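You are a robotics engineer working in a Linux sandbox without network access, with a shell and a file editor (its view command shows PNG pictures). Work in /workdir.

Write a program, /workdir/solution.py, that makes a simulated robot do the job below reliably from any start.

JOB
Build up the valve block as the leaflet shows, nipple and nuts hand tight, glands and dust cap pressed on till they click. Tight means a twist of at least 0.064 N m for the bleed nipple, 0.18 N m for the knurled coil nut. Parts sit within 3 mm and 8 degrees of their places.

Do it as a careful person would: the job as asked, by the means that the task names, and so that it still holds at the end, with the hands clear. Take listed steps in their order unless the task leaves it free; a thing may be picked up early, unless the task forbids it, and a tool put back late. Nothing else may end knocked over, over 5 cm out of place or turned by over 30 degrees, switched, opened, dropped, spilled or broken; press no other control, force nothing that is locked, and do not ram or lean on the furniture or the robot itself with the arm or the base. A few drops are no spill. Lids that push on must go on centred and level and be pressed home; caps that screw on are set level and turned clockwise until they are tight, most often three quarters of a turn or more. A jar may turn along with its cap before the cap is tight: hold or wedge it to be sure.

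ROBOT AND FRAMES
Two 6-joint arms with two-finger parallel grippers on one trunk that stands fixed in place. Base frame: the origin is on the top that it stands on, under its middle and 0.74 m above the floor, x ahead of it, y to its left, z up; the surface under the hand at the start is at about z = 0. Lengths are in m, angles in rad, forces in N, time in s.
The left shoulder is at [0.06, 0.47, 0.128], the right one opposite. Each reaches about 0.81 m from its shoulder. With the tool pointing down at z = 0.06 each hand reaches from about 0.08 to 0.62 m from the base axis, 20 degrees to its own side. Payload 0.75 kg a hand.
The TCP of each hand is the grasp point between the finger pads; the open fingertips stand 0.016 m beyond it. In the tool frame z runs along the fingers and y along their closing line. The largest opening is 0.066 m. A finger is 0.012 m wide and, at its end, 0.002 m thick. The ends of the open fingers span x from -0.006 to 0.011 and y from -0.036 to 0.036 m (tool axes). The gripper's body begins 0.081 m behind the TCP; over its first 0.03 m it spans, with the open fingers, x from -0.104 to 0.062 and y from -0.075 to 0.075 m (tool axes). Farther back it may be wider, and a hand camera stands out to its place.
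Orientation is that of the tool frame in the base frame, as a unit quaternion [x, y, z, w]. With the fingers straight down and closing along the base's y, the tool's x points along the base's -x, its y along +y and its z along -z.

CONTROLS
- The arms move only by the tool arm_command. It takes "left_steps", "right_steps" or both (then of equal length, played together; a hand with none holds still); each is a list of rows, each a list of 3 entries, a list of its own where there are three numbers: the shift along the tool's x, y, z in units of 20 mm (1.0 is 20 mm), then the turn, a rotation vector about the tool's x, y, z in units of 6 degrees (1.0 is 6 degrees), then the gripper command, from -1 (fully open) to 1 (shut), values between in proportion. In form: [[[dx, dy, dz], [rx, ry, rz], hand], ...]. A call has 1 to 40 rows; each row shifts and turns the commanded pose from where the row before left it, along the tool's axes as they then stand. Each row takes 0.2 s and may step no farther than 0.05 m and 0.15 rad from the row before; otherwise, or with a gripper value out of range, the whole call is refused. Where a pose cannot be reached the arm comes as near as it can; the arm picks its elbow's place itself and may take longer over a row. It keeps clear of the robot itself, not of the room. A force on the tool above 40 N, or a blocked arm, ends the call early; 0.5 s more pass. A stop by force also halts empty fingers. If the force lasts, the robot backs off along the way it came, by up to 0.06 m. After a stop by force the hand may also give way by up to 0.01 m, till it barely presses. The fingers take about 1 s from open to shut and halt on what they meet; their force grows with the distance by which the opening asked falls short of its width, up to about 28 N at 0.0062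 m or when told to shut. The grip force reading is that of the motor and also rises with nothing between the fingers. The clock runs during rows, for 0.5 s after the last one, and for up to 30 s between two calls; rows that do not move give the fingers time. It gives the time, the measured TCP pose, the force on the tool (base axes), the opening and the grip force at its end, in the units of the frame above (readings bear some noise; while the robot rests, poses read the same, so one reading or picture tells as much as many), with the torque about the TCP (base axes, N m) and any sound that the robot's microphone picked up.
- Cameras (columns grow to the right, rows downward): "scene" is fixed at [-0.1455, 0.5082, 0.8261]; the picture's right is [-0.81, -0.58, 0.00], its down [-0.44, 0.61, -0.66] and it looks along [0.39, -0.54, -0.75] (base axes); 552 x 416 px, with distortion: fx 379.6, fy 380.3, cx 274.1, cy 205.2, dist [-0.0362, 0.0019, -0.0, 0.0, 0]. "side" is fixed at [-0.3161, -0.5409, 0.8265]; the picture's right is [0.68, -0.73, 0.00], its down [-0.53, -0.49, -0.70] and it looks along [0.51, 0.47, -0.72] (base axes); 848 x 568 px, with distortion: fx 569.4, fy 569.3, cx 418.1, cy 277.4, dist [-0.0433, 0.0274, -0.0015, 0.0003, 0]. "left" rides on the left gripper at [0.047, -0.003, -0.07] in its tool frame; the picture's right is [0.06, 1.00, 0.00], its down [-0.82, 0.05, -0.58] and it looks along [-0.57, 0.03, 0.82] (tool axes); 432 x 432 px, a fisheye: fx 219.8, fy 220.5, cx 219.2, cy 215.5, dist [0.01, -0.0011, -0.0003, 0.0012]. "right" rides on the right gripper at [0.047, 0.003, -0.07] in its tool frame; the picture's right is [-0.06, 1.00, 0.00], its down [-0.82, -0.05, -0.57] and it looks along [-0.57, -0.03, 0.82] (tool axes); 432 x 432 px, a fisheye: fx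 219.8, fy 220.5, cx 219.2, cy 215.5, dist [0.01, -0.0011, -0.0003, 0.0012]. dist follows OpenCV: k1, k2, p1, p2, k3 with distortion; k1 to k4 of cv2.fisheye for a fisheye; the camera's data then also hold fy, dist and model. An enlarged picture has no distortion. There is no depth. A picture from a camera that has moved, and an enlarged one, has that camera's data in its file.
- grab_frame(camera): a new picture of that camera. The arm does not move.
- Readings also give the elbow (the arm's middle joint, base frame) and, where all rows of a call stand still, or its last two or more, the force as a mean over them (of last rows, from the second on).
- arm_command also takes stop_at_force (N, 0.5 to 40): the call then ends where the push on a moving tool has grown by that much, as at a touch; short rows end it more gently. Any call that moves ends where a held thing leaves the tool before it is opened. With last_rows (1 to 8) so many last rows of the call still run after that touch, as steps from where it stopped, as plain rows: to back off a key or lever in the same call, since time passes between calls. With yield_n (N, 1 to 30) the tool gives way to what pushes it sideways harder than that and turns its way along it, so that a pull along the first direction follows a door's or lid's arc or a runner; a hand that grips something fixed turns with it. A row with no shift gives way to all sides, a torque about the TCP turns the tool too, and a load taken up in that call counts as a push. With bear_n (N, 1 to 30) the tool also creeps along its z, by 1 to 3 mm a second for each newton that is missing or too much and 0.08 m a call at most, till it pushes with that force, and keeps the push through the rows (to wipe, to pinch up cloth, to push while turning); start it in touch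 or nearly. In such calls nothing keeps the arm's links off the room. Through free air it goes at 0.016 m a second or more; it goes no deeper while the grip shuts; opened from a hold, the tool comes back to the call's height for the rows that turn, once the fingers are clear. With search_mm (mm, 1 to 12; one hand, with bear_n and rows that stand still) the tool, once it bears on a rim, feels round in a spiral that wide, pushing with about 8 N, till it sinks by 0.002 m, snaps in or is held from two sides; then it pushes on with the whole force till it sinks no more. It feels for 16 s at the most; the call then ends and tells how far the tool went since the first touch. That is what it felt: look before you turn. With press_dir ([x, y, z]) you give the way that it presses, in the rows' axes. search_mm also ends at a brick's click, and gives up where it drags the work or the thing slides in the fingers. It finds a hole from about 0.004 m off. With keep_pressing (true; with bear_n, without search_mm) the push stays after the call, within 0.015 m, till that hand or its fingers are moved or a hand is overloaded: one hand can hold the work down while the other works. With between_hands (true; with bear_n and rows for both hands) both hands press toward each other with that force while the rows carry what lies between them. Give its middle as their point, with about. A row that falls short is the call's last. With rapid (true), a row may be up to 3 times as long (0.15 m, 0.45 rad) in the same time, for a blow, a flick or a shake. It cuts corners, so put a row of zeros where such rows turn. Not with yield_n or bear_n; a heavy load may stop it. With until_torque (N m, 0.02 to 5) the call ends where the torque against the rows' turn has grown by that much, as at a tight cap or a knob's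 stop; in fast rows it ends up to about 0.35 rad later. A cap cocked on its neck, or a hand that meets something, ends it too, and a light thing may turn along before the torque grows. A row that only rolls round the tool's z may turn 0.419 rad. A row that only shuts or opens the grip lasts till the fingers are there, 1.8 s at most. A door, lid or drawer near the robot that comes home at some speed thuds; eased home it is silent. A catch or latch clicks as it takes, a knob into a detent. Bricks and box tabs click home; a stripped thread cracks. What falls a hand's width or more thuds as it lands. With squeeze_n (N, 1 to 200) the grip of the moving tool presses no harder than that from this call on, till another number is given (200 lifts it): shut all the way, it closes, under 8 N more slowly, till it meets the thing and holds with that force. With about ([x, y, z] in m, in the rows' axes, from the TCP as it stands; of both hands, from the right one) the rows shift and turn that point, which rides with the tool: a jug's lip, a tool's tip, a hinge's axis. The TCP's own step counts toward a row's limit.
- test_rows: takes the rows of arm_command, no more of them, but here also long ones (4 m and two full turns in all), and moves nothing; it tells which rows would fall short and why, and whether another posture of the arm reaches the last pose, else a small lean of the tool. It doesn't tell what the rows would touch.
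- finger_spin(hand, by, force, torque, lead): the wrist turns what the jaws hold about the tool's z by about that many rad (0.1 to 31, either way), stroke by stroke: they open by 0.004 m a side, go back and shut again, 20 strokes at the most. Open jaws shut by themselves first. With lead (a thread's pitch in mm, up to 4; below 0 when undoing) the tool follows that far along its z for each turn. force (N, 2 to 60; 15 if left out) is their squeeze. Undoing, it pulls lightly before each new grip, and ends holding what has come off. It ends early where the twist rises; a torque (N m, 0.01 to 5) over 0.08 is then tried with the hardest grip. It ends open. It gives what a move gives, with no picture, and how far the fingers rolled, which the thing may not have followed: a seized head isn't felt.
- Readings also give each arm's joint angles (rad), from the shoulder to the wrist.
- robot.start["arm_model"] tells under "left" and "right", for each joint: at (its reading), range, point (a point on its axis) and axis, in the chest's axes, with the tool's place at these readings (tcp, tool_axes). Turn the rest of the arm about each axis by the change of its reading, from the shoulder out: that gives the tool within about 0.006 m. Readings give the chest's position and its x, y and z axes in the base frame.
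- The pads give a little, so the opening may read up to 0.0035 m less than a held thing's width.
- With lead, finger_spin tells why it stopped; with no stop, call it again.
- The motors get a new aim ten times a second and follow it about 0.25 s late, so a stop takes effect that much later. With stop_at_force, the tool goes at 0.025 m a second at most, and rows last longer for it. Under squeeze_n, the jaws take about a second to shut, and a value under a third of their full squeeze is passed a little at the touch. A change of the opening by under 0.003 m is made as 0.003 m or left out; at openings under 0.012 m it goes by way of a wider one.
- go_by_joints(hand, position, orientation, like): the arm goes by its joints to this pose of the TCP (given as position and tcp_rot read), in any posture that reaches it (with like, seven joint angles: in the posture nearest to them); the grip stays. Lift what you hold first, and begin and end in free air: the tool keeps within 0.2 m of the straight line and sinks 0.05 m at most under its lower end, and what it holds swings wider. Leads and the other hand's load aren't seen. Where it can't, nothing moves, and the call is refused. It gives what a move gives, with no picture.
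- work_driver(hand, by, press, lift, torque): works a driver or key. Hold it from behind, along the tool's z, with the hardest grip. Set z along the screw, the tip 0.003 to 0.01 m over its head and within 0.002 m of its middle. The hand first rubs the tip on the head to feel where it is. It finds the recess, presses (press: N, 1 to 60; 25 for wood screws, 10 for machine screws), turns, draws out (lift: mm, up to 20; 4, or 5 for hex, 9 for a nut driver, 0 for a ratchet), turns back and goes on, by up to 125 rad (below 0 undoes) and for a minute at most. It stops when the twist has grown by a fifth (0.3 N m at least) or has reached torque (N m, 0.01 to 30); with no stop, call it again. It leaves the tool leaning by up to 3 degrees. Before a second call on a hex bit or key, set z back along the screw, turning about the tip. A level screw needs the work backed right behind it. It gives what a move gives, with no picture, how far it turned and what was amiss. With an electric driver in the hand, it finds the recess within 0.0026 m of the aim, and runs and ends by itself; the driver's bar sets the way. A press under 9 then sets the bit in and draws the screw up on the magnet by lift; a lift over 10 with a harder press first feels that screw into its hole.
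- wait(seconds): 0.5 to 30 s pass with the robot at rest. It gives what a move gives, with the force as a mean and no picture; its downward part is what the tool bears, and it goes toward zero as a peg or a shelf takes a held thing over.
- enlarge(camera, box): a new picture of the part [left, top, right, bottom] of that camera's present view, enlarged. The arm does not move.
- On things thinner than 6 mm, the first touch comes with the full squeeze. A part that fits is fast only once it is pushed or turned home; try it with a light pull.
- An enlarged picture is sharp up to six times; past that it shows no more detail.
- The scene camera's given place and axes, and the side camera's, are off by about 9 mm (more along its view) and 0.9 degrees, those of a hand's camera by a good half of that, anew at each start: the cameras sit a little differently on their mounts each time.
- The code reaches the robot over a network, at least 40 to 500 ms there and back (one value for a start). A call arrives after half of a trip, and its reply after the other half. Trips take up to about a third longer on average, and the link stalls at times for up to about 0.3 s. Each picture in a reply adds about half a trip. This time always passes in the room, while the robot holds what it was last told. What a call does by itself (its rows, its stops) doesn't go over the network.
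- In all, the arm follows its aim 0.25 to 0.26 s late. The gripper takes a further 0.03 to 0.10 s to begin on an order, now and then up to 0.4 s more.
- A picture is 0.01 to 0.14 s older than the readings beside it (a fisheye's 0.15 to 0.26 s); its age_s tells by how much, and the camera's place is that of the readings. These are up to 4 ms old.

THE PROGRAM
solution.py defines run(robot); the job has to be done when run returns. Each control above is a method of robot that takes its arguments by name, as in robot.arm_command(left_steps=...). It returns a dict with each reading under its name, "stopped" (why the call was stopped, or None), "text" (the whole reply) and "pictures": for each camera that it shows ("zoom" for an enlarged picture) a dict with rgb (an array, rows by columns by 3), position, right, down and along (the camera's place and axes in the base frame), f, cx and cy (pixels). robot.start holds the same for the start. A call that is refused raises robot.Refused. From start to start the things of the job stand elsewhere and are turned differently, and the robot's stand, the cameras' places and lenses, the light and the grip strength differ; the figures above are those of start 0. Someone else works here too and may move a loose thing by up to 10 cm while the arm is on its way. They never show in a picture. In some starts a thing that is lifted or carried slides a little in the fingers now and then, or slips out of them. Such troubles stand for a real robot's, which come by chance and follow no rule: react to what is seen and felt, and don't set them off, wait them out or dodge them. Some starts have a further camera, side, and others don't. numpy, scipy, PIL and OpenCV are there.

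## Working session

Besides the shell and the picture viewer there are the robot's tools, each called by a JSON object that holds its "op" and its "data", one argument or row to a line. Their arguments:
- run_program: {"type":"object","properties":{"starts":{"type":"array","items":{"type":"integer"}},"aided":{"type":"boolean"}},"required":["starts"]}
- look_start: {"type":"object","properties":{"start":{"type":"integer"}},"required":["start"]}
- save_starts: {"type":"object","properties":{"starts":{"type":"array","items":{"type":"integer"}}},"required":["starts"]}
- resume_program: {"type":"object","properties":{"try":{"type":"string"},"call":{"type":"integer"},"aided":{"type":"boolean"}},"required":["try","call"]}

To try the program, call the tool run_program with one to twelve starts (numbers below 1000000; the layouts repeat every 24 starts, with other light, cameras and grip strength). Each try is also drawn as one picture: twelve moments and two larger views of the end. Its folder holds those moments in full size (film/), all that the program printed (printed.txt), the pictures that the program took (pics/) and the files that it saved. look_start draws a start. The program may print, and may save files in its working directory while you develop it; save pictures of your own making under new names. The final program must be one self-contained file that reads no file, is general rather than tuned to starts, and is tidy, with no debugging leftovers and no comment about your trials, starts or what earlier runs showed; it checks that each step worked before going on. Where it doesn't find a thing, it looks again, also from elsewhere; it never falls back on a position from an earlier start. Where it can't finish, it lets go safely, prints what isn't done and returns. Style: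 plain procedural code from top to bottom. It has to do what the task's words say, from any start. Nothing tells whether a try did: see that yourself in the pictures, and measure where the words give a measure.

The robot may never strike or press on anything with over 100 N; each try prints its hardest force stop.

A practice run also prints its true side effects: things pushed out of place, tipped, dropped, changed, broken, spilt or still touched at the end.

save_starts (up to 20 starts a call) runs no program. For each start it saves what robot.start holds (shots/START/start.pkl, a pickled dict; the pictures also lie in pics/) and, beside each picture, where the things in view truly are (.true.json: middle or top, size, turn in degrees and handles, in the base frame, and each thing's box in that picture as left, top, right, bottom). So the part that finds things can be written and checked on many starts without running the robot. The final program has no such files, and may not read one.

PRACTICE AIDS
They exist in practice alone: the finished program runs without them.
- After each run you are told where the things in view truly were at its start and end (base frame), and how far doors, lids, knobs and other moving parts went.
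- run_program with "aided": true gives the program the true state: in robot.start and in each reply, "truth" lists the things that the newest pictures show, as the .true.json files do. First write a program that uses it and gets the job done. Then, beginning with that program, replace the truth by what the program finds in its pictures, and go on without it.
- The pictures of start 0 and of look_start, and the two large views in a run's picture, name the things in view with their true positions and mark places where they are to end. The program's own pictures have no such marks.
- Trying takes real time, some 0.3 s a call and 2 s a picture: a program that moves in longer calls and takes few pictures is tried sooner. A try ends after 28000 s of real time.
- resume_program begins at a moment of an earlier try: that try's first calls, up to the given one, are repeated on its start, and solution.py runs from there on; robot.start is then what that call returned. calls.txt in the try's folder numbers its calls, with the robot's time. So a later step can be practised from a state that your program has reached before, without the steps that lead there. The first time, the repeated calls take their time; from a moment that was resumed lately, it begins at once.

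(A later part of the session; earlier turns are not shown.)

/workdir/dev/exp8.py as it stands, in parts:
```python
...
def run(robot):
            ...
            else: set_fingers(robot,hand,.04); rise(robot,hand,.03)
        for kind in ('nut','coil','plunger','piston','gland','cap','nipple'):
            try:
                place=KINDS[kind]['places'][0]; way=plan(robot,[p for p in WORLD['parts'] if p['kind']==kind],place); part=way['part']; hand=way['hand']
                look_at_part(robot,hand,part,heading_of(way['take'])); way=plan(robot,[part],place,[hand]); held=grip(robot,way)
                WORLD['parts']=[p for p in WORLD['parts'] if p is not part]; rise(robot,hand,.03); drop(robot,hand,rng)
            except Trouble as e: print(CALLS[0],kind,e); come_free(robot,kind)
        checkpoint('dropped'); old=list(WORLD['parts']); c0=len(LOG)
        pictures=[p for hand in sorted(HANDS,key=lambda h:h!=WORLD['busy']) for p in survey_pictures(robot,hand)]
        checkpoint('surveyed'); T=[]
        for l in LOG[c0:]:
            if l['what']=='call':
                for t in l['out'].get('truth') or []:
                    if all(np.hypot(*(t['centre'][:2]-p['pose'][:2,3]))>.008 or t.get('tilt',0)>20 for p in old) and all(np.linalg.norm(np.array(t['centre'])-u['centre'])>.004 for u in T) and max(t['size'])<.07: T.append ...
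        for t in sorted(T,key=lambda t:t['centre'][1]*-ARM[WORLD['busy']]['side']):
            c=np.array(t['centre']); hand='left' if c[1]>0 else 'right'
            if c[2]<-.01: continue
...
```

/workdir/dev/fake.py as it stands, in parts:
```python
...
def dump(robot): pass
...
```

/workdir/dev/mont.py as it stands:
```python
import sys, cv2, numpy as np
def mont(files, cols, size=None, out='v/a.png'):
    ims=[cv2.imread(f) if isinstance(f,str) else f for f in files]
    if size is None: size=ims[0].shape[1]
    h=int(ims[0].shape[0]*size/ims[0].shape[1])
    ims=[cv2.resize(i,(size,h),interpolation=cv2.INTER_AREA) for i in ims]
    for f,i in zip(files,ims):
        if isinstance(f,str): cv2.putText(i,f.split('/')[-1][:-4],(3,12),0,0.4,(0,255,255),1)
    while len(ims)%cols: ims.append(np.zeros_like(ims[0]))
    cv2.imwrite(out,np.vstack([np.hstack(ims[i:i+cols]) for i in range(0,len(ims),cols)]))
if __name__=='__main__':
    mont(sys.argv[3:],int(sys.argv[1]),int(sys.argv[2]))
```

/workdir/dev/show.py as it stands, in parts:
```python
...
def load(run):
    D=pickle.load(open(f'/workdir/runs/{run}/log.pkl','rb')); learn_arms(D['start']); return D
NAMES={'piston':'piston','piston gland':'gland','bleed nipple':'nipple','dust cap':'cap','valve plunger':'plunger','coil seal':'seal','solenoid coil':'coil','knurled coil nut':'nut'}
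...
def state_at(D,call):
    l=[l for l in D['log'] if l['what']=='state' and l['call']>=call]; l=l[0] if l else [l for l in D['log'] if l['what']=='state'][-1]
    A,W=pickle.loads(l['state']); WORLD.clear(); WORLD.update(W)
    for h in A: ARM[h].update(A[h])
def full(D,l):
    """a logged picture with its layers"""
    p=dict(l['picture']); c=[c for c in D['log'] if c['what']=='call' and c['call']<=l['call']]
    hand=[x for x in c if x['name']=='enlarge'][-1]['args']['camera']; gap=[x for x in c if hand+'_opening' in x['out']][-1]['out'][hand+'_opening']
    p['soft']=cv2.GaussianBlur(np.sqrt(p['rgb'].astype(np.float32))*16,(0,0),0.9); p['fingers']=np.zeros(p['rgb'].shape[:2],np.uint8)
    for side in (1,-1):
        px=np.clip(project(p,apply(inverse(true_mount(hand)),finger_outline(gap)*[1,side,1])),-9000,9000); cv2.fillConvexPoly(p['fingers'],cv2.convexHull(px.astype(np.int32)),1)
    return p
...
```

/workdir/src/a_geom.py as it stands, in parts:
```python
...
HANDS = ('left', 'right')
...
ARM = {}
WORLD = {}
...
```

{"op": "run_program", "data": {
  "starts": [0,2,4,5,7,9],
  "aided": true
}}

```text
start 0: the program ran to its end; ended at 726 s after 433 calls; force stops 0; side effects: none; picture: runs/017_start0/film.png
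truly, at the start (base frame, m): piston middle [0.083, 0.174, 0.025], turned -103.0 degrees; piston middle [0.069, 0.245, 0.025], turned -79.0 degrees; valve plunger middle [0.283, 0.318, 0.035], turned -111.0 degrees; coil seal middle [0.295, -0.215, 0.033], turned -83.0 degrees; solenoid coil middle [0.255, -0.061, 0.02], turned -88.0 degrees; valve plunger middle [0.269, 0.281, 0.035], turned -111.0 degrees; coil seal middle [0.302, -0.27, 0.033], turned -83.0 degrees; solenoid coil middle [0.199, -0.264, 0.02], turned -93.0 degrees; valve plunger middle [0.254, 0.243, 0.035], turned -111.0 degrees; coil seal middle [0.308, -0.326, 0.033], turned -83.0 degrees; solenoid coil middle [0.14, -0.347, 0.02], turned -58.0 degrees; piston gland middle [0.115, 0.108, 0.009], turned -82.0 degrees; piston gland middle [0.141, 0.284, 0.009], turned -67.0 degrees; bleed nipple middle [0.24, 0.206, 0.037], turned -111.0 degrees; dust cap middle [0.076, 0.287, 0.008], turned -119.0 degrees; knurled coil nut middle [0.128, -0.256, 0.011], turned -117.0 degrees
truly, at the end (base frame, m): piston middle [0.053, 0.175, 0.025], turned 119.0 degrees; piston middle [0.069, 0.245, 0.025], turned -79.0 degrees; valve plunger middle [0.283, 0.318, 0.035], turned -111.0 degrees; coil seal middle [0.157, -0.3, 0.003], turned -163.0 degrees; solenoid coil middle [0.255, -0.061, 0.02], turned -88.0 degrees; valve plunger middle [0.269, 0.281, 0.035], turned -111.0 degrees; coil seal middle [0.2, -0.072, 0.099], turned -110.0 degrees; solenoid coil middle [0.232, -0.197, 0.017], turned 0.0 degrees; valve plunger middle [0.197, 0.193, 0.005], turned -15.0 degrees; coil seal middle [0.31, -0.327, 0.033], turned -88.0 degrees; solenoid coil middle [0.14, -0.347, 0.02], turned -58.0 degrees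; piston gland middle [0.115, 0.108, 0.009], turned -89.0 degrees; piston gland middle [0.038, 0.09, 0.009], turned 126.0 degrees; bleed nipple middle [0.227, 0.094, 0.016], turned -100.0 degrees; dust cap middle [0.158, 0.112, 0.007], turned 156.0 degrees; knurled coil nut middle [0.128, -0.255, 0.011], turned -117.0 degrees

start 2: the program ran to its end; ended at 913 s after 442 calls; force stops 0; side effects: vb piston1 on the floor; picture: runs/017_start2/film.png
truly, at the start (base frame, m): piston middle [0.08, 0.142, 0.025], turned -64.0 degrees; piston middle [0.164, 0.308, 0.025], turned -98.0 degrees; valve plunger middle [0.306, 0.2, 0.035], turned -114.0 degrees; coil seal middle [0.294, -0.205, 0.033], turned -87.0 degrees; solenoid coil middle [0.134, -0.145, 0.02], turned -91.0 degrees; valve plunger middle [0.29, 0.163, 0.035], turned -114.0 degrees; coil seal middle [0.297, -0.261, 0.033], turned -87.0 degrees; solenoid coil middle [0.201, -0.223, 0.02], turned -118.0 degrees; valve plunger middle [0.274, 0.126, 0.035], turned -114.0 degrees; coil seal middle [0.301, -0.317, 0.033], turned -87.0 degrees; solenoid coil middle [0.111, -0.233, 0.02], turned -57.0 degrees; piston gland middle [0.15, 0.125, 0.009], turned -72.0 degrees; piston gland middle [0.064, 0.209, 0.009], turned -68.0 degrees; bleed nipple middle [0.258, 0.09, 0.037], turned -114.0 degrees; dust cap middle [-0.013, 0.219, 0.008], turned -103.0 degrees; knurled coil nut middle [0.007, -0.18, 0.011], turned -107.0 degrees
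truly, at the end (base frame, m): piston middle [-0.521, -0.224, -0.728], turned 154.0 degrees; piston middle [0.164, 0.308, 0.025], turned -98.0 degrees; valve plunger middle [0.306, 0.2, 0.035], turned -114.0 degrees; coil seal middle [0.078, -0.076, 0.003], turned -74.0 degrees; solenoid coil middle [0.134, -0.145, 0.02], turned -91.0 degrees; valve plunger middle [0.29, 0.163, 0.035], turned -114.0 degrees; coil seal middle [0.2, -0.073, 0.099], turned -89.0 degrees; solenoid coil middle [0.1, -0.057, 0.022], turned -47.0 degrees; valve plunger middle [0.033, 0.04, 0.005], turned 38.0 degrees; coil seal middle [0.301, -0.317, 0.033], turned -87.0 degrees; solenoid coil middle [0.111, -0.233, 0.02], turned -57.0 degrees; piston gland middle [0.15, 0.125, 0.009], turned -72.0 degrees; piston gland middle [0.205, 0.187, 0.009], turned -107.0 degrees; bleed nipple middle [0.111, 0.033, 0.007], turned 138.0 degrees; dust cap middle [0.096, 0.177, 0.008], turned -82.0 degrees; knurled coil nut middle [0.08, -0.343, 0.013], turned 51.0 degrees

start 4: the program ran to its end; ended at 675 s after 423 calls; force stops 1, the hardest at 45 N; side effects: vb dust on the floor; picture: runs/017_start4/film.png
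truly, at the start (base frame, m): piston middle [0.107, 0.044, 0.025], turned -113.0 degrees; piston middle [-0.016, 0.126, 0.025], turned -119.0 degrees; valve plunger middle [0.219, 0.199, 0.035], turned -76.0 degrees; coil seal middle [0.296, -0.161, 0.033], turned -93.0 degrees; solenoid coil middle [0.163, -0.198, 0.02], turned -114.0 degrees; valve plunger middle [0.229, 0.16, 0.035], turned -76.0 degrees; coil seal middle [0.293, -0.216, 0.033], turned -93.0 degrees; solenoid coil middle [0.148, -0.265, 0.02], turned -85.0 degrees; valve plunger middle [0.238, 0.121, 0.035], turned -76.0 degrees; coil seal middle [0.29, -0.272, 0.033], turned -93.0 degrees; solenoid coil middle [0.172, -0.336, 0.02], turned -102.0 degrees; piston gland middle [0.069, 0.172, 0.009], turned -87.0 degrees; piston gland middle [0.077, 0.239, 0.009], turned -88.0 degrees; bleed nipple middle [0.248, 0.082, 0.037], turned -76.0 degrees; dust cap middle [0.023, 0.232, 0.008], turned -80.0 degrees; knurled coil nut middle [0.092, -0.248, 0.011], turned -85.0 degrees
truly, at the end (base frame, m): piston middle [0.107, 0.044, 0.025], turned -113.0 degrees; piston middle [0.089, 0.17, 0.012], turned -31.0 degrees; valve plunger middle [0.219, 0.199, 0.035], turned -76.0 degrees; coil seal middle [0.177, -0.152, 0.003], turned 98.0 degrees; solenoid coil middle [0.104, -0.336, 0.02], turned 85.0 degrees; valve plunger middle [0.229, 0.16, 0.035], turned -76.0 degrees; coil seal middle [0.163, -0.233, 0.003], turned -61.0 degrees; solenoid coil middle [0.149, -0.266, 0.02], turned -85.0 degrees; valve plunger middle [0.243, 0.16, 0.053], turned -87.0 degrees; coil seal middle [0.289, -0.273, 0.033], turned -93.0 degrees; solenoid coil middle [0.172, -0.336, 0.02], turned -102.0 degrees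; piston gland middle [0.062, 0.173, 0.009], turned -85.0 degrees; piston gland middle [0.077, 0.239, 0.009], turned -88.0 degrees; bleed nipple middle [0.174, 0.029, 0.057], turned 52.0 degrees; dust cap middle [0.395, -0.282, -0.732], turned 2.0 degrees; knurled coil nut middle [0.093, -0.251, 0.011], turned -96.0 degrees
338 gland stopped in row 2 (left hand): the force on the tool passed its limit at 45 N (the readings are from after the stop); the commanded pose is now the measured one

start 5: the program ran to its end; ended at 830 s after 460 calls; force stops 0; side effects: none; picture: runs/017_start5/film.png
truly, at the start (base frame, m): piston middle [0.238, -0.115, 0.025], turned 111.0 degrees; piston middle [0.314, -0.226, 0.025], turned 105.0 degrees; valve plunger middle [0.003, -0.244, 0.035], turned 82.0 degrees; coil seal middle [-0.059, 0.158, 0.033], turned 78.0 degrees; solenoid coil middle [0.2, 0.005, 0.02], turned 95.0 degrees; valve plunger middle [0.008, -0.204, 0.035], turned 82.0 degrees; coil seal middle [-0.047, 0.212, 0.033], turned 78.0 degrees; solenoid coil middle [0.098, 0.189, 0.02], turned 72.0 degrees; valve plunger middle [0.014, -0.165, 0.035], turned 82.0 degrees; coil seal middle [-0.035, 0.267, 0.033], turned 78.0 degrees; solenoid coil middle [0.191, 0.291, 0.02], turned 74.0 degrees; piston gland middle [0.136, -0.232, 0.009], turned 74.0 degrees; piston gland middle [0.205, -0.216, 0.009], turned 88.0 degrees; bleed nipple middle [0.019, -0.125, 0.037], turned 82.0 degrees; dust cap middle [0.121, -0.331, 0.008], turned 71.0 degrees; knurled coil nut middle [0.205, 0.179, 0.011], turned 95.0 degrees
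truly, at the end (base frame, m): piston middle [0.042, -0.344, 0.012], turned 72.0 degrees; piston middle [0.314, -0.226, 0.025], turned 105.0 degrees; valve plunger middle [0.003, -0.245, 0.035], turned 82.0 degrees; coil seal middle [-0.058, 0.159, 0.033], turned 78.0 degrees; solenoid coil middle [0.211, -0.174, 0.017], turned -75.0 degrees; valve plunger middle [0.04, -0.316, 0.005], turned -98.0 degrees; coil seal middle [0.129, 0.027, 0.053], turned -7.0 degrees; solenoid coil middle [0.098, 0.189, 0.02], turned 72.0 degrees; valve plunger middle [0.014, -0.166, 0.035], turned 82.0 degrees; coil seal middle [0.178, 0.12, 0.003], turned 121.0 degrees; solenoid coil middle [0.191, 0.291, 0.02], turned 74.0 degrees; piston gland middle [0.136, -0.235, 0.009], turned 75.0 degrees; piston gland middle [0.14, -0.203, 0.017], turned -80.0 degrees; bleed nipple middle [0.096, -0.251, 0.007], turned 4.0 degrees; dust cap middle [0.061, -0.268, 0.008], turned 103.0 degrees; knurled coil nut middle [-0.006, 0.164, 0.013], turned -27.0 degrees

start 7: the program ran to its end; ended at 832 s after 439 calls; force stops 0; side effects: none; picture: runs/017_start7/film.png
truly, at the start (base frame, m): piston middle [0.308, -0.08, 0.025], turned 104.0 degrees; piston middle [0.225, -0.109, 0.025], turned 114.0 degrees; valve plunger middle [0.066, -0.267, 0.035], turned 88.0 degrees; coil seal middle [0.04, 0.123, 0.033], turned 106.0 degrees; solenoid coil middle [0.29, 0.063, 0.02], turned 112.0 degrees; valve plunger middle [0.068, -0.227, 0.035], turned 88.0 degrees; coil seal middle [0.024, 0.177, 0.033], turned 106.0 degrees; solenoid coil middle [0.214, 0.16, 0.02], turned 53.0 degrees; valve plunger middle [0.069, -0.187, 0.035], turned 88.0 degrees; coil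 seal middle [0.009, 0.231, 0.033], turned 106.0 degrees; solenoid coil middle [0.168, 0.361, 0.02], turned 64.0 degrees; piston gland middle [0.166, -0.178, 0.009], turned 115.0 degrees; piston gland middle [0.173, -0.251, 0.009], turned 77.0 degrees; bleed nipple middle [0.07, -0.147, 0.037], turned 88.0 degrees; dust cap middle [0.144, -0.324, 0.008], turned 55.0 degrees; knurled coil nut middle [0.361, 0.194, 0.011], turned 95.0 degrees
truly, at the end (base frame, m): piston middle [0.285, -0.248, 0.015], turned 148.0 degrees; piston middle [0.236, -0.1, 0.025], turned 164.0 degrees; valve plunger middle [0.066, -0.267, 0.035], turned 88.0 degrees; coil seal middle [0.04, 0.123, 0.033], turned 106.0 degrees; solenoid coil middle [0.254, 0.097, 0.018], turned 26.0 degrees; valve plunger middle [0.284, -0.206, 0.005], turned 46.0 degrees; coil seal middle [0.145, 0.158, 0.003], turned 116.0 degrees; solenoid coil middle [0.214, 0.16, 0.02], turned 53.0 degrees; valve plunger middle [0.069, -0.187, 0.035], turned 88.0 degrees; coil seal middle [0.169, 0.06, 0.053], turned 151.0 degrees; solenoid coil middle [0.168, 0.361, 0.02], turned 64.0 degrees; piston gland middle [0.162, -0.182, 0.009], turned 117.0 degrees; piston gland middle [0.229, -0.264, 0.009], turned 11.0 degrees; bleed nipple middle [0.231, -0.142, 0.007], turned -72.0 degrees; dust cap middle [0.209, -0.134, 0.007], turned 72.0 degrees; knurled coil nut middle [0.361, 0.194, 0.011], turned 95.0 degrees
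270 nut it has been moved
286 coil stopped in row 10 (left hand): the held thing left the tool; the commanded pose is now the measured one

start 9: the program ran to its end; ended at 892 s after 435 calls; force stops 0; side effects: none; picture: runs/017_start9/film.png
truly, at the start (base frame, m): piston middle [0.014, 0.149, 0.025], turned -67.0 degrees; piston middle [0.06, 0.205, 0.025], turned -113.0 degrees; valve plunger middle [0.27, 0.194, 0.035], turned -84.0 degrees; coil seal middle [0.273, -0.25, 0.033], turned -100.0 degrees; solenoid coil middle [0.161, -0.184, 0.02], turned -91.0 degrees; valve plunger middle [0.274, 0.155, 0.035], turned -84.0 degrees; coil seal middle [0.263, -0.306, 0.033], turned -100.0 degrees; solenoid coil middle [0.106, -0.255, 0.02], turned -80.0 degrees; valve plunger middle [0.278, 0.115, 0.035], turned -84.0 degrees; coil seal middle [0.253, -0.361, 0.033], turned -100.0 degrees; solenoid coil middle [0.108, -0.334, 0.02], turned -67.0 degrees; piston gland middle [0.19, 0.137, 0.009], turned -79.0 degrees; piston gland middle [0.256, 0.265, 0.009], turned -107.0 degrees; bleed nipple middle [0.282, 0.075, 0.037], turned -84.0 degrees; dust cap middle [0.066, 0.321, 0.008], turned -112.0 degrees; knurled coil nut middle [0.169, -0.263, 0.011], turned -90.0 degrees
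truly, at the end (base frame, m): piston middle [0.014, 0.149, 0.025], turned -67.0 degrees; piston middle [0.173, 0.261, 0.015], turned 35.0 degrees; valve plunger middle [0.27, 0.195, 0.035], turned -84.0 degrees; coil seal middle [0.288, -0.203, 0.003], turned 26.0 degrees; solenoid coil middle [0.323, 0.025, 0.02], turned 169.0 degrees; valve plunger middle [0.274, 0.155, 0.035], turned -84.0 degrees; coil seal middle [0.2, -0.074, 0.053], turned -90.0 degrees; solenoid coil middle [0.106, -0.255, 0.02], turned -80.0 degrees; valve plunger middle [0.132, 0.19, 0.005], turned 59.0 degrees; coil seal middle [0.253, -0.361, 0.033], turned -100.0 degrees; solenoid coil middle [0.108, -0.334, 0.02], turned -67.0 degrees; piston gland middle [0.19, 0.137, 0.009], turned -79.0 degrees; piston gland middle [0.316, 0.307, 0.009], turned -105.0 degrees; bleed nipple middle [0.215, 0.206, 0.007], turned -51.0 degrees; dust cap middle [0.086, 0.2, 0.007], turned 84.0 degrees; knurled coil nut middle [0.169, -0.263, 0.011], turned -90.0 degrees
345 gland it has been moved
```

```bash
cd /workdir; cat > t52.py <<'EOF'
import sys; sys.path.insert(0,'/workdir/dev')
from show import *
for n in (0,2,4,5,7,9):
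    D=load('017_start%d'%n)
    for l in D['log']:
        if l['what']=='grip' and l['kind']=='seal': print(n,l['call'],'grip w%.1f'%(l['width']*1000),l['held'][:3,3]*1000)
        if l['what']=='trial': print('   ',l['call'],'ask',l['asked']*1000,'gap',l['gap']*1000,'E' if l['entered'] else '-','L' if l['lowered'] else '-','z%.0f F%.0f'%(l['z']*1000,l['F']),'move',l['move']*1000,'turn',(l['turn']*1000)[:2])
EOF
python3 t52.py
```

```text
0 81 grip w26.6 [ 2.7  0.  14.8]
    96 ask [0. 0.] gap [-0.5 -0.1  3.6] E L z90 F4 move [-0.1 -0.1  0.2] turn [0.5 0.1]
    113 ask [0.7 0. ] gap [2.6 0.1 0.6] - - z102 F9 move [-0.1  0.  -0.1] turn [-0.5 -3.3]
    127 ask [-0.7  0. ] gap [-1.2  0.5  3. ] E L z94 F2 move [-0. -0. -0.] turn [ 0.1 -0.5]
    142 ask [0.  1.3] gap [0.3 0.8 1.5] - - z101 F8 move [-0.1  0.   0.1] turn [-0.6 -1.1]
    158 ask [1.3 0. ] gap [-0.5  0.4  4.5] E - z96 F13 move [-0.6 -0.5 -0.6] turn [ 0.5 -0.2]
0 175 grip w26.6 [ 2.3  0.  13.8]
    188 ask [0. 0.] gap [0.2 0.  4.7] E L z92 F2 move [-0.   0.  -0.1] turn [ 0.6 -0.5]
    200 ask [ 0.  -1.3] gap [ 0.1 -0.1  5. ] E L z93 F3 move [ 0.   0.  -0.2] turn [ 0.4 -0.3]
    211 ask [-1.3  0. ] gap [-0.  -0.1  3.4] E L z92 F3 move [ 0.   0.  -0.2] turn [-0.1 -0.2]
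    223 ask [1.3 0. ] gap [0.8 0.3 3.8] E L z92 F3 move [-0.1  0.  -0. ] turn [-0.1 -0.4]
    244 ask [0. 2.] gap [-0.  -0.2  5. ] E - z96 F22 move [0.5 0.1 0.2] turn [-3.2 16.4]
    259 ask [2. 0.] gap [2.  0.6 5.3] E L z91 F1 move [ 0.1 -0.  -0.2] turn [ 0.1 -0.1]
2 81 grip w26.1 [ 2.4  0.  13.9]
    95 ask [0. 0.] gap [-0.1  0.7  6.4] E L z89 F1 move [-0.   0.  -0.1] turn [ 0.1 -0.2]
    113 ask [0.7 0. ] gap [0.3 0.1 1.2] - - z100 F5 move [ 0.   0.1 -0.1] turn [-0.6 -0.5]
    129 ask [-0.7  0. ] gap [0.1 0.2 3.2] E L z91 F1 move [ 0.  -0.  -0.2] turn [0.3 0.1]
    145 ask [0.  1.3] gap [0.  0.9 3.9] E L z91 F1 move [ 0.2 -0.1 -0.6] turn [1.9 0. ]
    160 ask [1.3 0. ] gap [0.3 0.4 1.5] - - z100 F4 move [-0.2  0.   0.3] turn [-0.2 -1.3]
    173 ask [-1.3  0. ] gap [-0.5  0.2  3.1] E L z91 F4 move [-0.1 -0.  -0. ] turn [-0.2 -0.4]
2 190 grip w26.4 [ 3.5 -0.  15.5]
    202 ask [0. 0.] gap [-0.2 -0.   4.5] E L z91 F2 move [ 0.   0.  -0.2] turn [0.4 0.4]
    218 ask [ 0.  -1.3] gap [ 0.1 -0.2  5.2] E L z91 F0 move [-0. -0. -0.] turn [ 0.5 -0.2]
    233 ask [-1.3  0. ] gap [-1.1  0.3  6.6] E L z91 F0 move [-0.1 -0.   0.3] turn [ 0.1 -0.5]
    248 ask [1.3 0. ] gap [0.2 0.1 6.6] E L z94 F1 move [-0.  -0.  -0.1] turn [ 0.1 -0.3]
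    261 ask [0. 2.] gap [0.1 0.3 5.2] E L z90 F0 move [ 0.1  0.  -0.3] turn [-0.1 -0.1]
    272 ask [2. 0.] gap [0.8 0.4 3.4] E L z93 F4 move [-0.2 -0.   0.3] turn [ 0.1 -1.2]
4 81 grip w26.4 [ 3.9  0.  14.2]
    95 ask [0. 0.] gap [-0.4 -0.4  4.6] E L z91 F2 move [ 0.1 -0.1 -0.3] turn [ 0.2 -0.2]
    108 ask [0.7 0. ] gap [-0.1  0.2  3.2] E L z92 F1 move [-0.1  0.   0.1] turn [-0.1 -1.1]
    124 ask [-0.7  0. ] gap [-0.2 -0.1  4.1] E L z90 F3 move [-0.1 -0.   0.1] turn [ 0.  -0.8]
    139 ask [0.  1.3] gap [-0.4 -0.1  7.7] E L z91 F1 move [-0.1 -0.   0.1] turn [ 0.4 -0.4]
    151 ask [1.3 0. ] gap [-0.1  0.1  1.8] - - z100 F4 move [-0.1  0.   0.2] turn [ 0.  -0.8]
    164 ask [-1.3  0. ] gap [-1.2 -0.2  3.1] E L z95 F4 move [-0.3  0.   0.4] turn [ 0.4 -1.6]
4 181 grip w26.4 [ 1.6  0.  13.6]
    192 ask [0. 0.] gap [-0.2 -0.2  3.8] E L z91 F4 move [-0.1  0.   0.1] turn [ 0.7 -0.6]
    206 ask [ 0.  -1.3] gap [-0.1  0.2  6.2] E L z90 F0 move [ 0.  -0.  -0.1] turn [-0.1  0.1]
    221 ask [-1.3  0. ] gap [-1.2 -0.1  3.7] E L z92 F3 move [ 0.  -0.  -0.2] turn [ 0.3 -0.1]
    234 ask [1.3 0. ] gap [-0.   0.3  5.2] E L z93 F2 move [-0.   0.  -0.1] turn [-0.1 -0.4]
    246 ask [0. 2.] gap [-0.3  0.8  4.4] E L z91 F4 move [-0.  -0.  -0.1] turn [0.9 0.2]
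    261 ask [2. 0.] gap [-0.2  0.5  5.8] E L z93 F1 move [-0.2  0.  -0. ] turn [ 0.  -1.6]
5 83 grip w26.8 [ 1.5 -0.  15.1]
    101 ask [0. 0.] gap [-0.4  0.1  7.2] E L z93 F4 move [ 0.2  0.  -0.6] turn [-0.4 -0.3]
    116 ask [0.7 0. ] gap [0.4 0.1 3.1] E L z89 F0 move [-0.1 -0.   0. ] turn [-0.7 -0.2]
    136 ask [-0.7  0. ] gap [-1.5  0.5  6.7] E L z92 F3 move [ 0.2  0.  -0.2] turn [-0.7  2.7]
    150 ask [0.  1.3] gap [-1.3  0.6  6.3] E L z88 F1 move [ 0.1 -0.   0.1] turn [-0.5  3. ]
    164 ask [1.3 0. ] gap [-0.4  0.8  6.4] E L z94 F3 move [ 0.  -0.1  0. ] turn [0.2 3.2]
    181 ask [-1.3  0. ] gap [-0.7  0.6  4.4] E L z94 F2 move [ 0.2  0.  -0.5] turn [-1.1  1.8]
5 200 grip w26.7 [ 2.   0.  12.7]
    212 ask [0. 0.] gap [0.3 0.9 6. ] E L z89 F2 move [ 0.4  0.1 -0.8] turn [0.4 1.1]
    225 ask [ 0.  -1.3] gap [0.5 0.1 7.3] E L z93 F3 move [-0.   0.1 -0.1] turn [ 0.3 -0.9]
    245 ask [-1.3  0. ] gap [-0.7  0.2  4.5] E - z97 F22 move [-0.1  0.2  1.5] turn [-4.7 22.5]
    260 ask [1.3 0. ] gap [4.  0.7 5.8] E L z92 F5 move [ 2.  -0.4 -0.2] turn [ 1.8 12.7]
7 80 grip w26.3 [ 3.3  0.  13. ]
    96 ask [0. 0.] gap [0.1 0.2 3.4] E L z91 F3 move [-0.1  0.1 -0. ] turn [-0.6 -1. ]
    111 ask [0.7 0. ] gap [-0.3  0.   5.6] E L z93 F3 move [ 0.   0.1 -0.2] turn [-0.4 -0.3]
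    127 ask [-0.7  0. ] gap [-0.6  0.2  7.3] E L z91 F3 move [-0.2 -0.   0.3] turn [ 0.8 -0.7]
    142 ask [0.  1.3] gap [ 0.5 -0.3  6.9] E L z89 F1 move [-0.1  0.  -0. ] turn [-0.2 -0.5]
    157 ask [1.3 0. ] gap [0.6 0.1 5.6] E L z91 F2 move [-0.1  0.   0. ] turn [-0.1 -1.3]
    175 ask [-1.3  0. ] gap [-1.3 -0.2  0.5] - - z102 F12 move [-0.  0.  0.] turn [ 0. -0.]
7 195 grip w26.8 [ 3.6 -0.  15.2]
    207 ask [0. 0.] gap [ 0.6 -0.1  6.4] E L z90 F1 move [ 0.  0. -0.] turn [0.8 0.1]
    220 ask [ 0.  -1.3] gap [ 0.6 -0.8  4.9] E L z92 F3 move [-0.  0. -0.] turn [-0.4 -0.4]
    238 ask [-1.3  0. ] gap [-0.7 -0.5  3.3] E - z98 F20 move [ 0.7 -0.   0.3] turn [-0.5 22.6]
    253 ask [1.3 0. ] gap [ 4.  -0.4  6.9] E L z92 F0 move [ 3.9 -0.1  1.7] turn [ 0.6 25.4]
9 81 grip w26.3 [ 2.6  0.  12.9]
    94 ask [0. 0.] gap [-0.2  0.2  6.6] E L z90 F1 move [-0.1  0.  -0.1] turn [-0.  -2.2]
    109 ask [0.7 0. ] gap [-0.6 -0.   3.9] E L z93 F2 move [-0.   0.  -0.1] turn [-0.2 -0.8]
    124 ask [-0.7  0. ] gap [-1.  -0.4  3.7] E L z91 F2 move [-0.  -0.1 -0.1] turn [ 0.2 -0.2]
    137 ask [0.  1.3] gap [-0.8  0.6  4.2] E L z93 F2 move [-0.  0. -0.] turn [-0.1 -0.4]
    151 ask [1.3 0. ] gap [-0.1 -0.   5.2] E L z92 F3 move [-0.1  0.   0. ] turn [ 0.  -0.7]
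    166 ask [-1.3  0. ] gap [-1.3 -0.2  4.9] E L z93 F3 move [-0.  0. -0.] turn [ 0.1 -0.3]
9 185 grip w26.3 [ 2.6  0.  12.8]
    197 ask [0. 0.] gap [-0.   0.2  3.9] E L z91 F0 move [ 0.  -0.1 -0. ] turn [-0.4 -0.3]
    211 ask [ 0.  -1.3] gap [-0.2 -0.2  4.8] E L z92 F0 move [ 0.2  0.  -0.4] turn [0.1 0.1]
    224 ask [-1.3  0. ] gap [-1.5 -0.4  3.2] E L z94 F4 move [ 0.   0.1 -0.2] turn [ 0.1 -0.3]
    240 ask [1.3 0. ] gap [ 0.  -0.   4.9] E L z93 F1 move [ 0.1  0.  -0.3] turn [-0.1 -0. ]
    253 ask [0. 2.] gap [-0.1  0.6  6.5] E L z91 F-0 move [ 0.1  0.  -0.3] turn [ 0.1 -0.1]
    266 ask [2. 0.] gap [0.  0.1 8. ] E L z90 F-0 move [ 0.2  0.  -0.6] turn [0.1 0.1]
```

```bash
cd /workdir
cat > t53.py <<'EOF'
import sys; sys.path.insert(0,'/workdir/dev')
from show import *
from mont import mont
F=[]; S={}
for n in (0,2,4,5,7,9):
    D=load('017_start%d'%n); cd=[l['call'] for l in D['log'] if l['what']=='state' and l['tag']=='dropped'][0]; state_at(D,cd); S[n]=dict(world=pickle.loads(pickle.dumps(dict(WORLD))),pictures=[],truth=[],arm={h:{k:v for k,v in ARM[h].items() if k not in('reply','lens')} for h in HANDS})
    for l in D['log']:
        if l['what']=='survey' and l['call']>cd: p=full(D,l); p.pop('soft'); S[n]['pictures'].append(p)
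        if l['what']=='close':
            p=full(D,l); p.pop('soft')
            if F and F[-1]['truth'] is l['truth']: F[-1]['pictures'].append(p)
            else: F.append(dict(n=n,truth=l['truth'],kind=NAMES[l['truth']['name']],pictures=[p])); S[n]['truth'].append(l['truth'])
pickle.dump((F,S),open('fallen.pkl','wb'))
print(F[3]['truth'])
ims=[]
for i,f in enumerate(F):
    im=f['pictures'][0]['rgb'][...,::-1].copy(); t=f['truth']; cv2.putText(im,'%d s%d %s t%.0f z%.0f'%(i,f['n'],f['kind'],t.get('tilt',0),t['centre'][2]*1000),(3,30),0,1,(0,255,255),2); ims.append(im)
print(len(ims)); mont(ims,10,190)
EOF
python3 t53.py
```

```text
{'name': 'solenoid coil', 'centre': [0.232, -0.197, 0.017], 'size': [0.038, 0.048, 0.04], 'yaw': 0.0, 'tilt': 90, 'foot_top_z': [-0.011, 0.045]}
56
```

View /workdir/v/a.png

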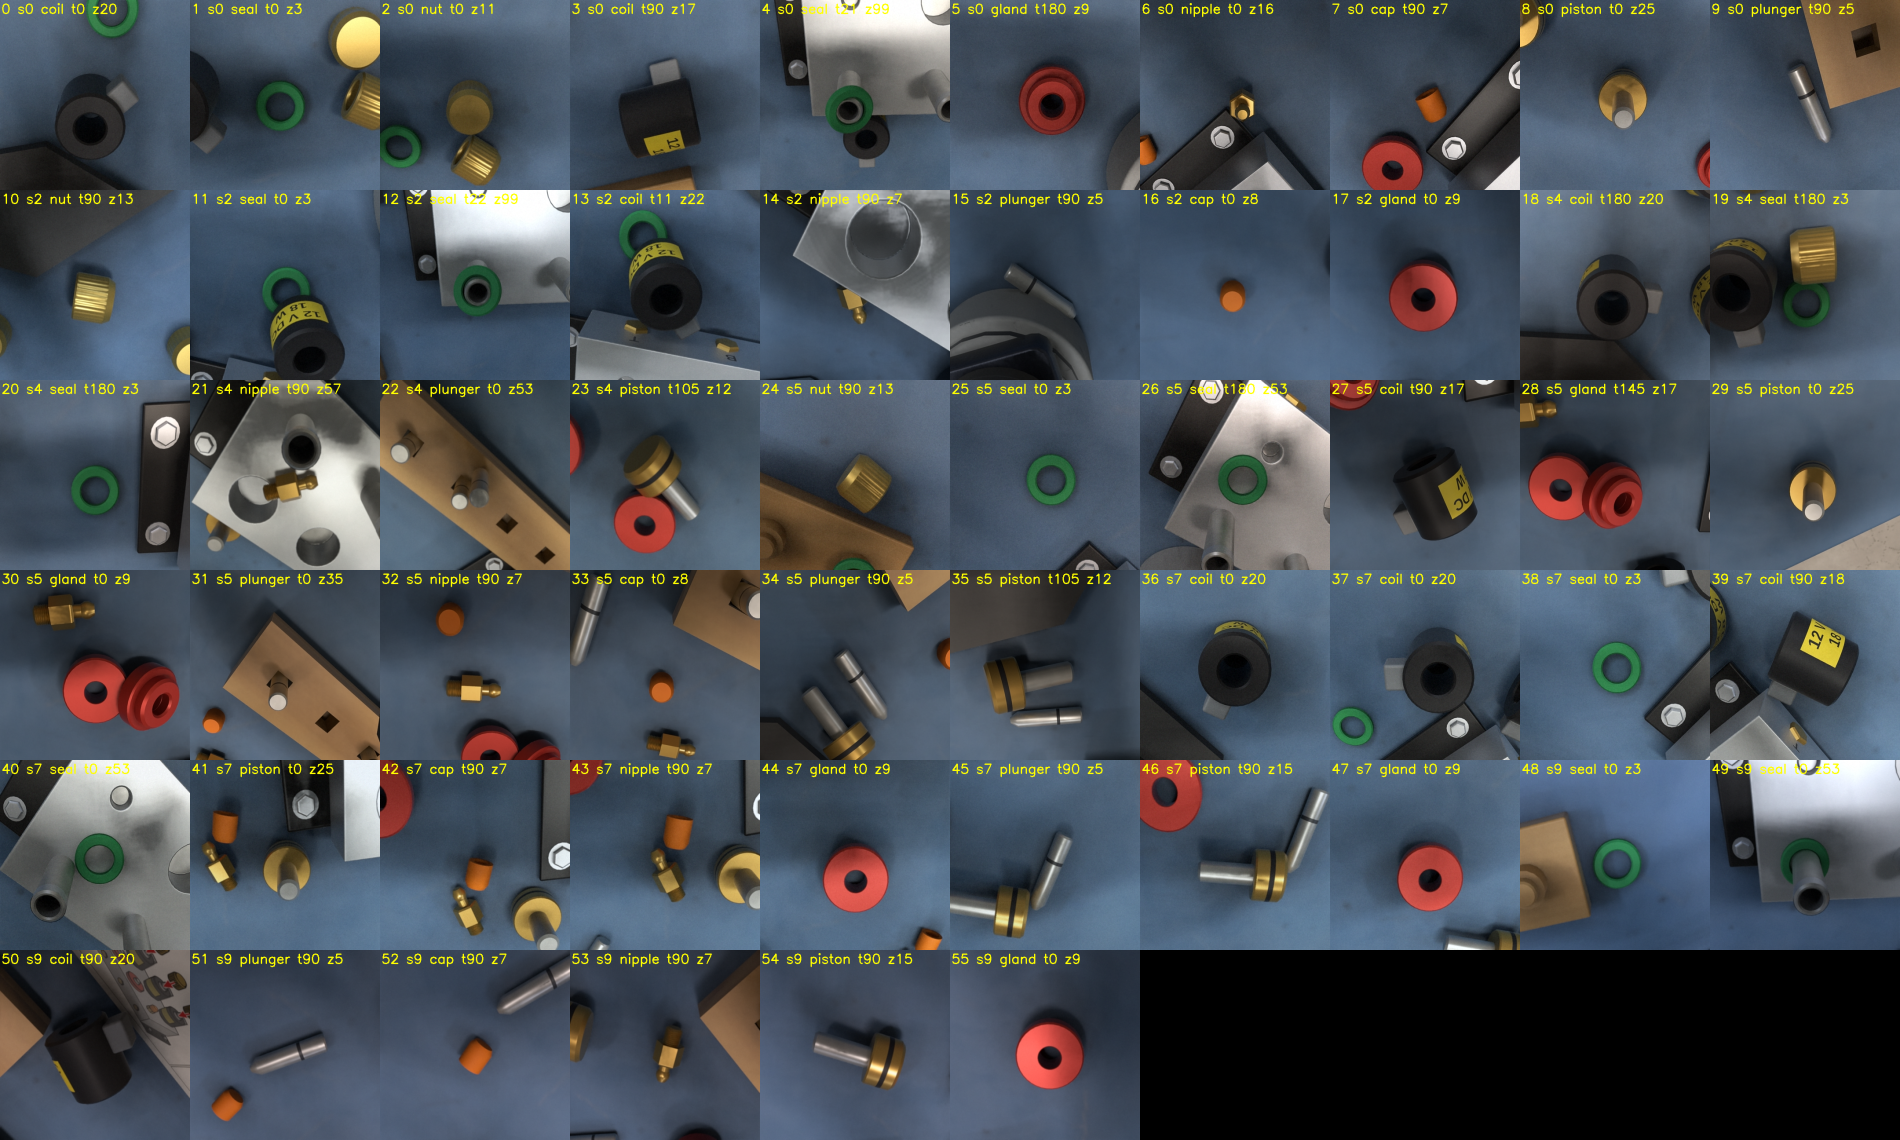

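```bash
cd /workdir; ls; ls src dev runs; wc -l src/*.py; cat mk.sh
```

```text
__pycache__
after.pkl
dev
fallen.pkl
held.pkl
mk.sh
pics
runs
shots
solution.py
src
start0
t1.py
t10.py
t11.py
t12.py
t13.py
t14.py
t15.py
t16.py
t17.py
t18.py
t19.py
t2.py
t20.py
t21.py
t22.py
t23.py
t24.py
t25.py
t26.py
t27.py
t28.py
t29.py
t3.py
t30.py
t31.py
t32.py
t33.py
t34.py
t35.py
t36.py
t37.py
t38.py
t39.py
t4.py
t40.py
t41.py
t42.py
t43.py
t44.py
t45.py
t46.py
t47.py
t48.py
t49.py
t5.py
t50.py
t51.py
t52.py
t53.py
t6.py
t7.py
t8.py
t9.py
v
dev:
base0.py
base1.py
blk1.py
cal1.py
embed.py
exp1.py
exp2.py
exp3.py
exp4.py
exp5.py
exp6.py
exp7.py
exp8.py
fake.py
mont.py
r.py
recs.py
show.py
src_ctx4
stat.py
sub.py
vis1.py
wrap.py

runs:
001_start0
004_start3
005_start0
006_start0
006_start6
007_start0
007_start2
007_start4
007_start6
008_start0
008_start2
008_start4
008_start6
009_start4
010_start6
011_start6
012_start0
013_start0
013_start10
013_start3
013_start7
014_start0
014_start3
014_start7
015_start0
015_start1
015_start10
015_start12
015_start13
015_start2
015_start3
015_start4
015_start5
015_start6
015_start8
015_start9
016_start0
017_start0
017_start2
017_start4
017_start5
017_start7
017_start9

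src:
a_geom.py
b_arm.py
c_vision.py
d_room.py
e_block.py
f_parts.py
g_handle.py
h_check.py
  138 src/a_geom.py
  318 src/b_arm.py
  291 src/c_vision.py
  158 src/d_room.py
   95 src/e_block.py
  186 src/f_parts.py
  535 src/g_handle.py
  121 src/h_check.py
 1842 total
#!/bin/bash
cd /workdir; cat src/*.py dev/wrap.py dev/$1.py > solution.py; python3 -m py_compile solution.py
```

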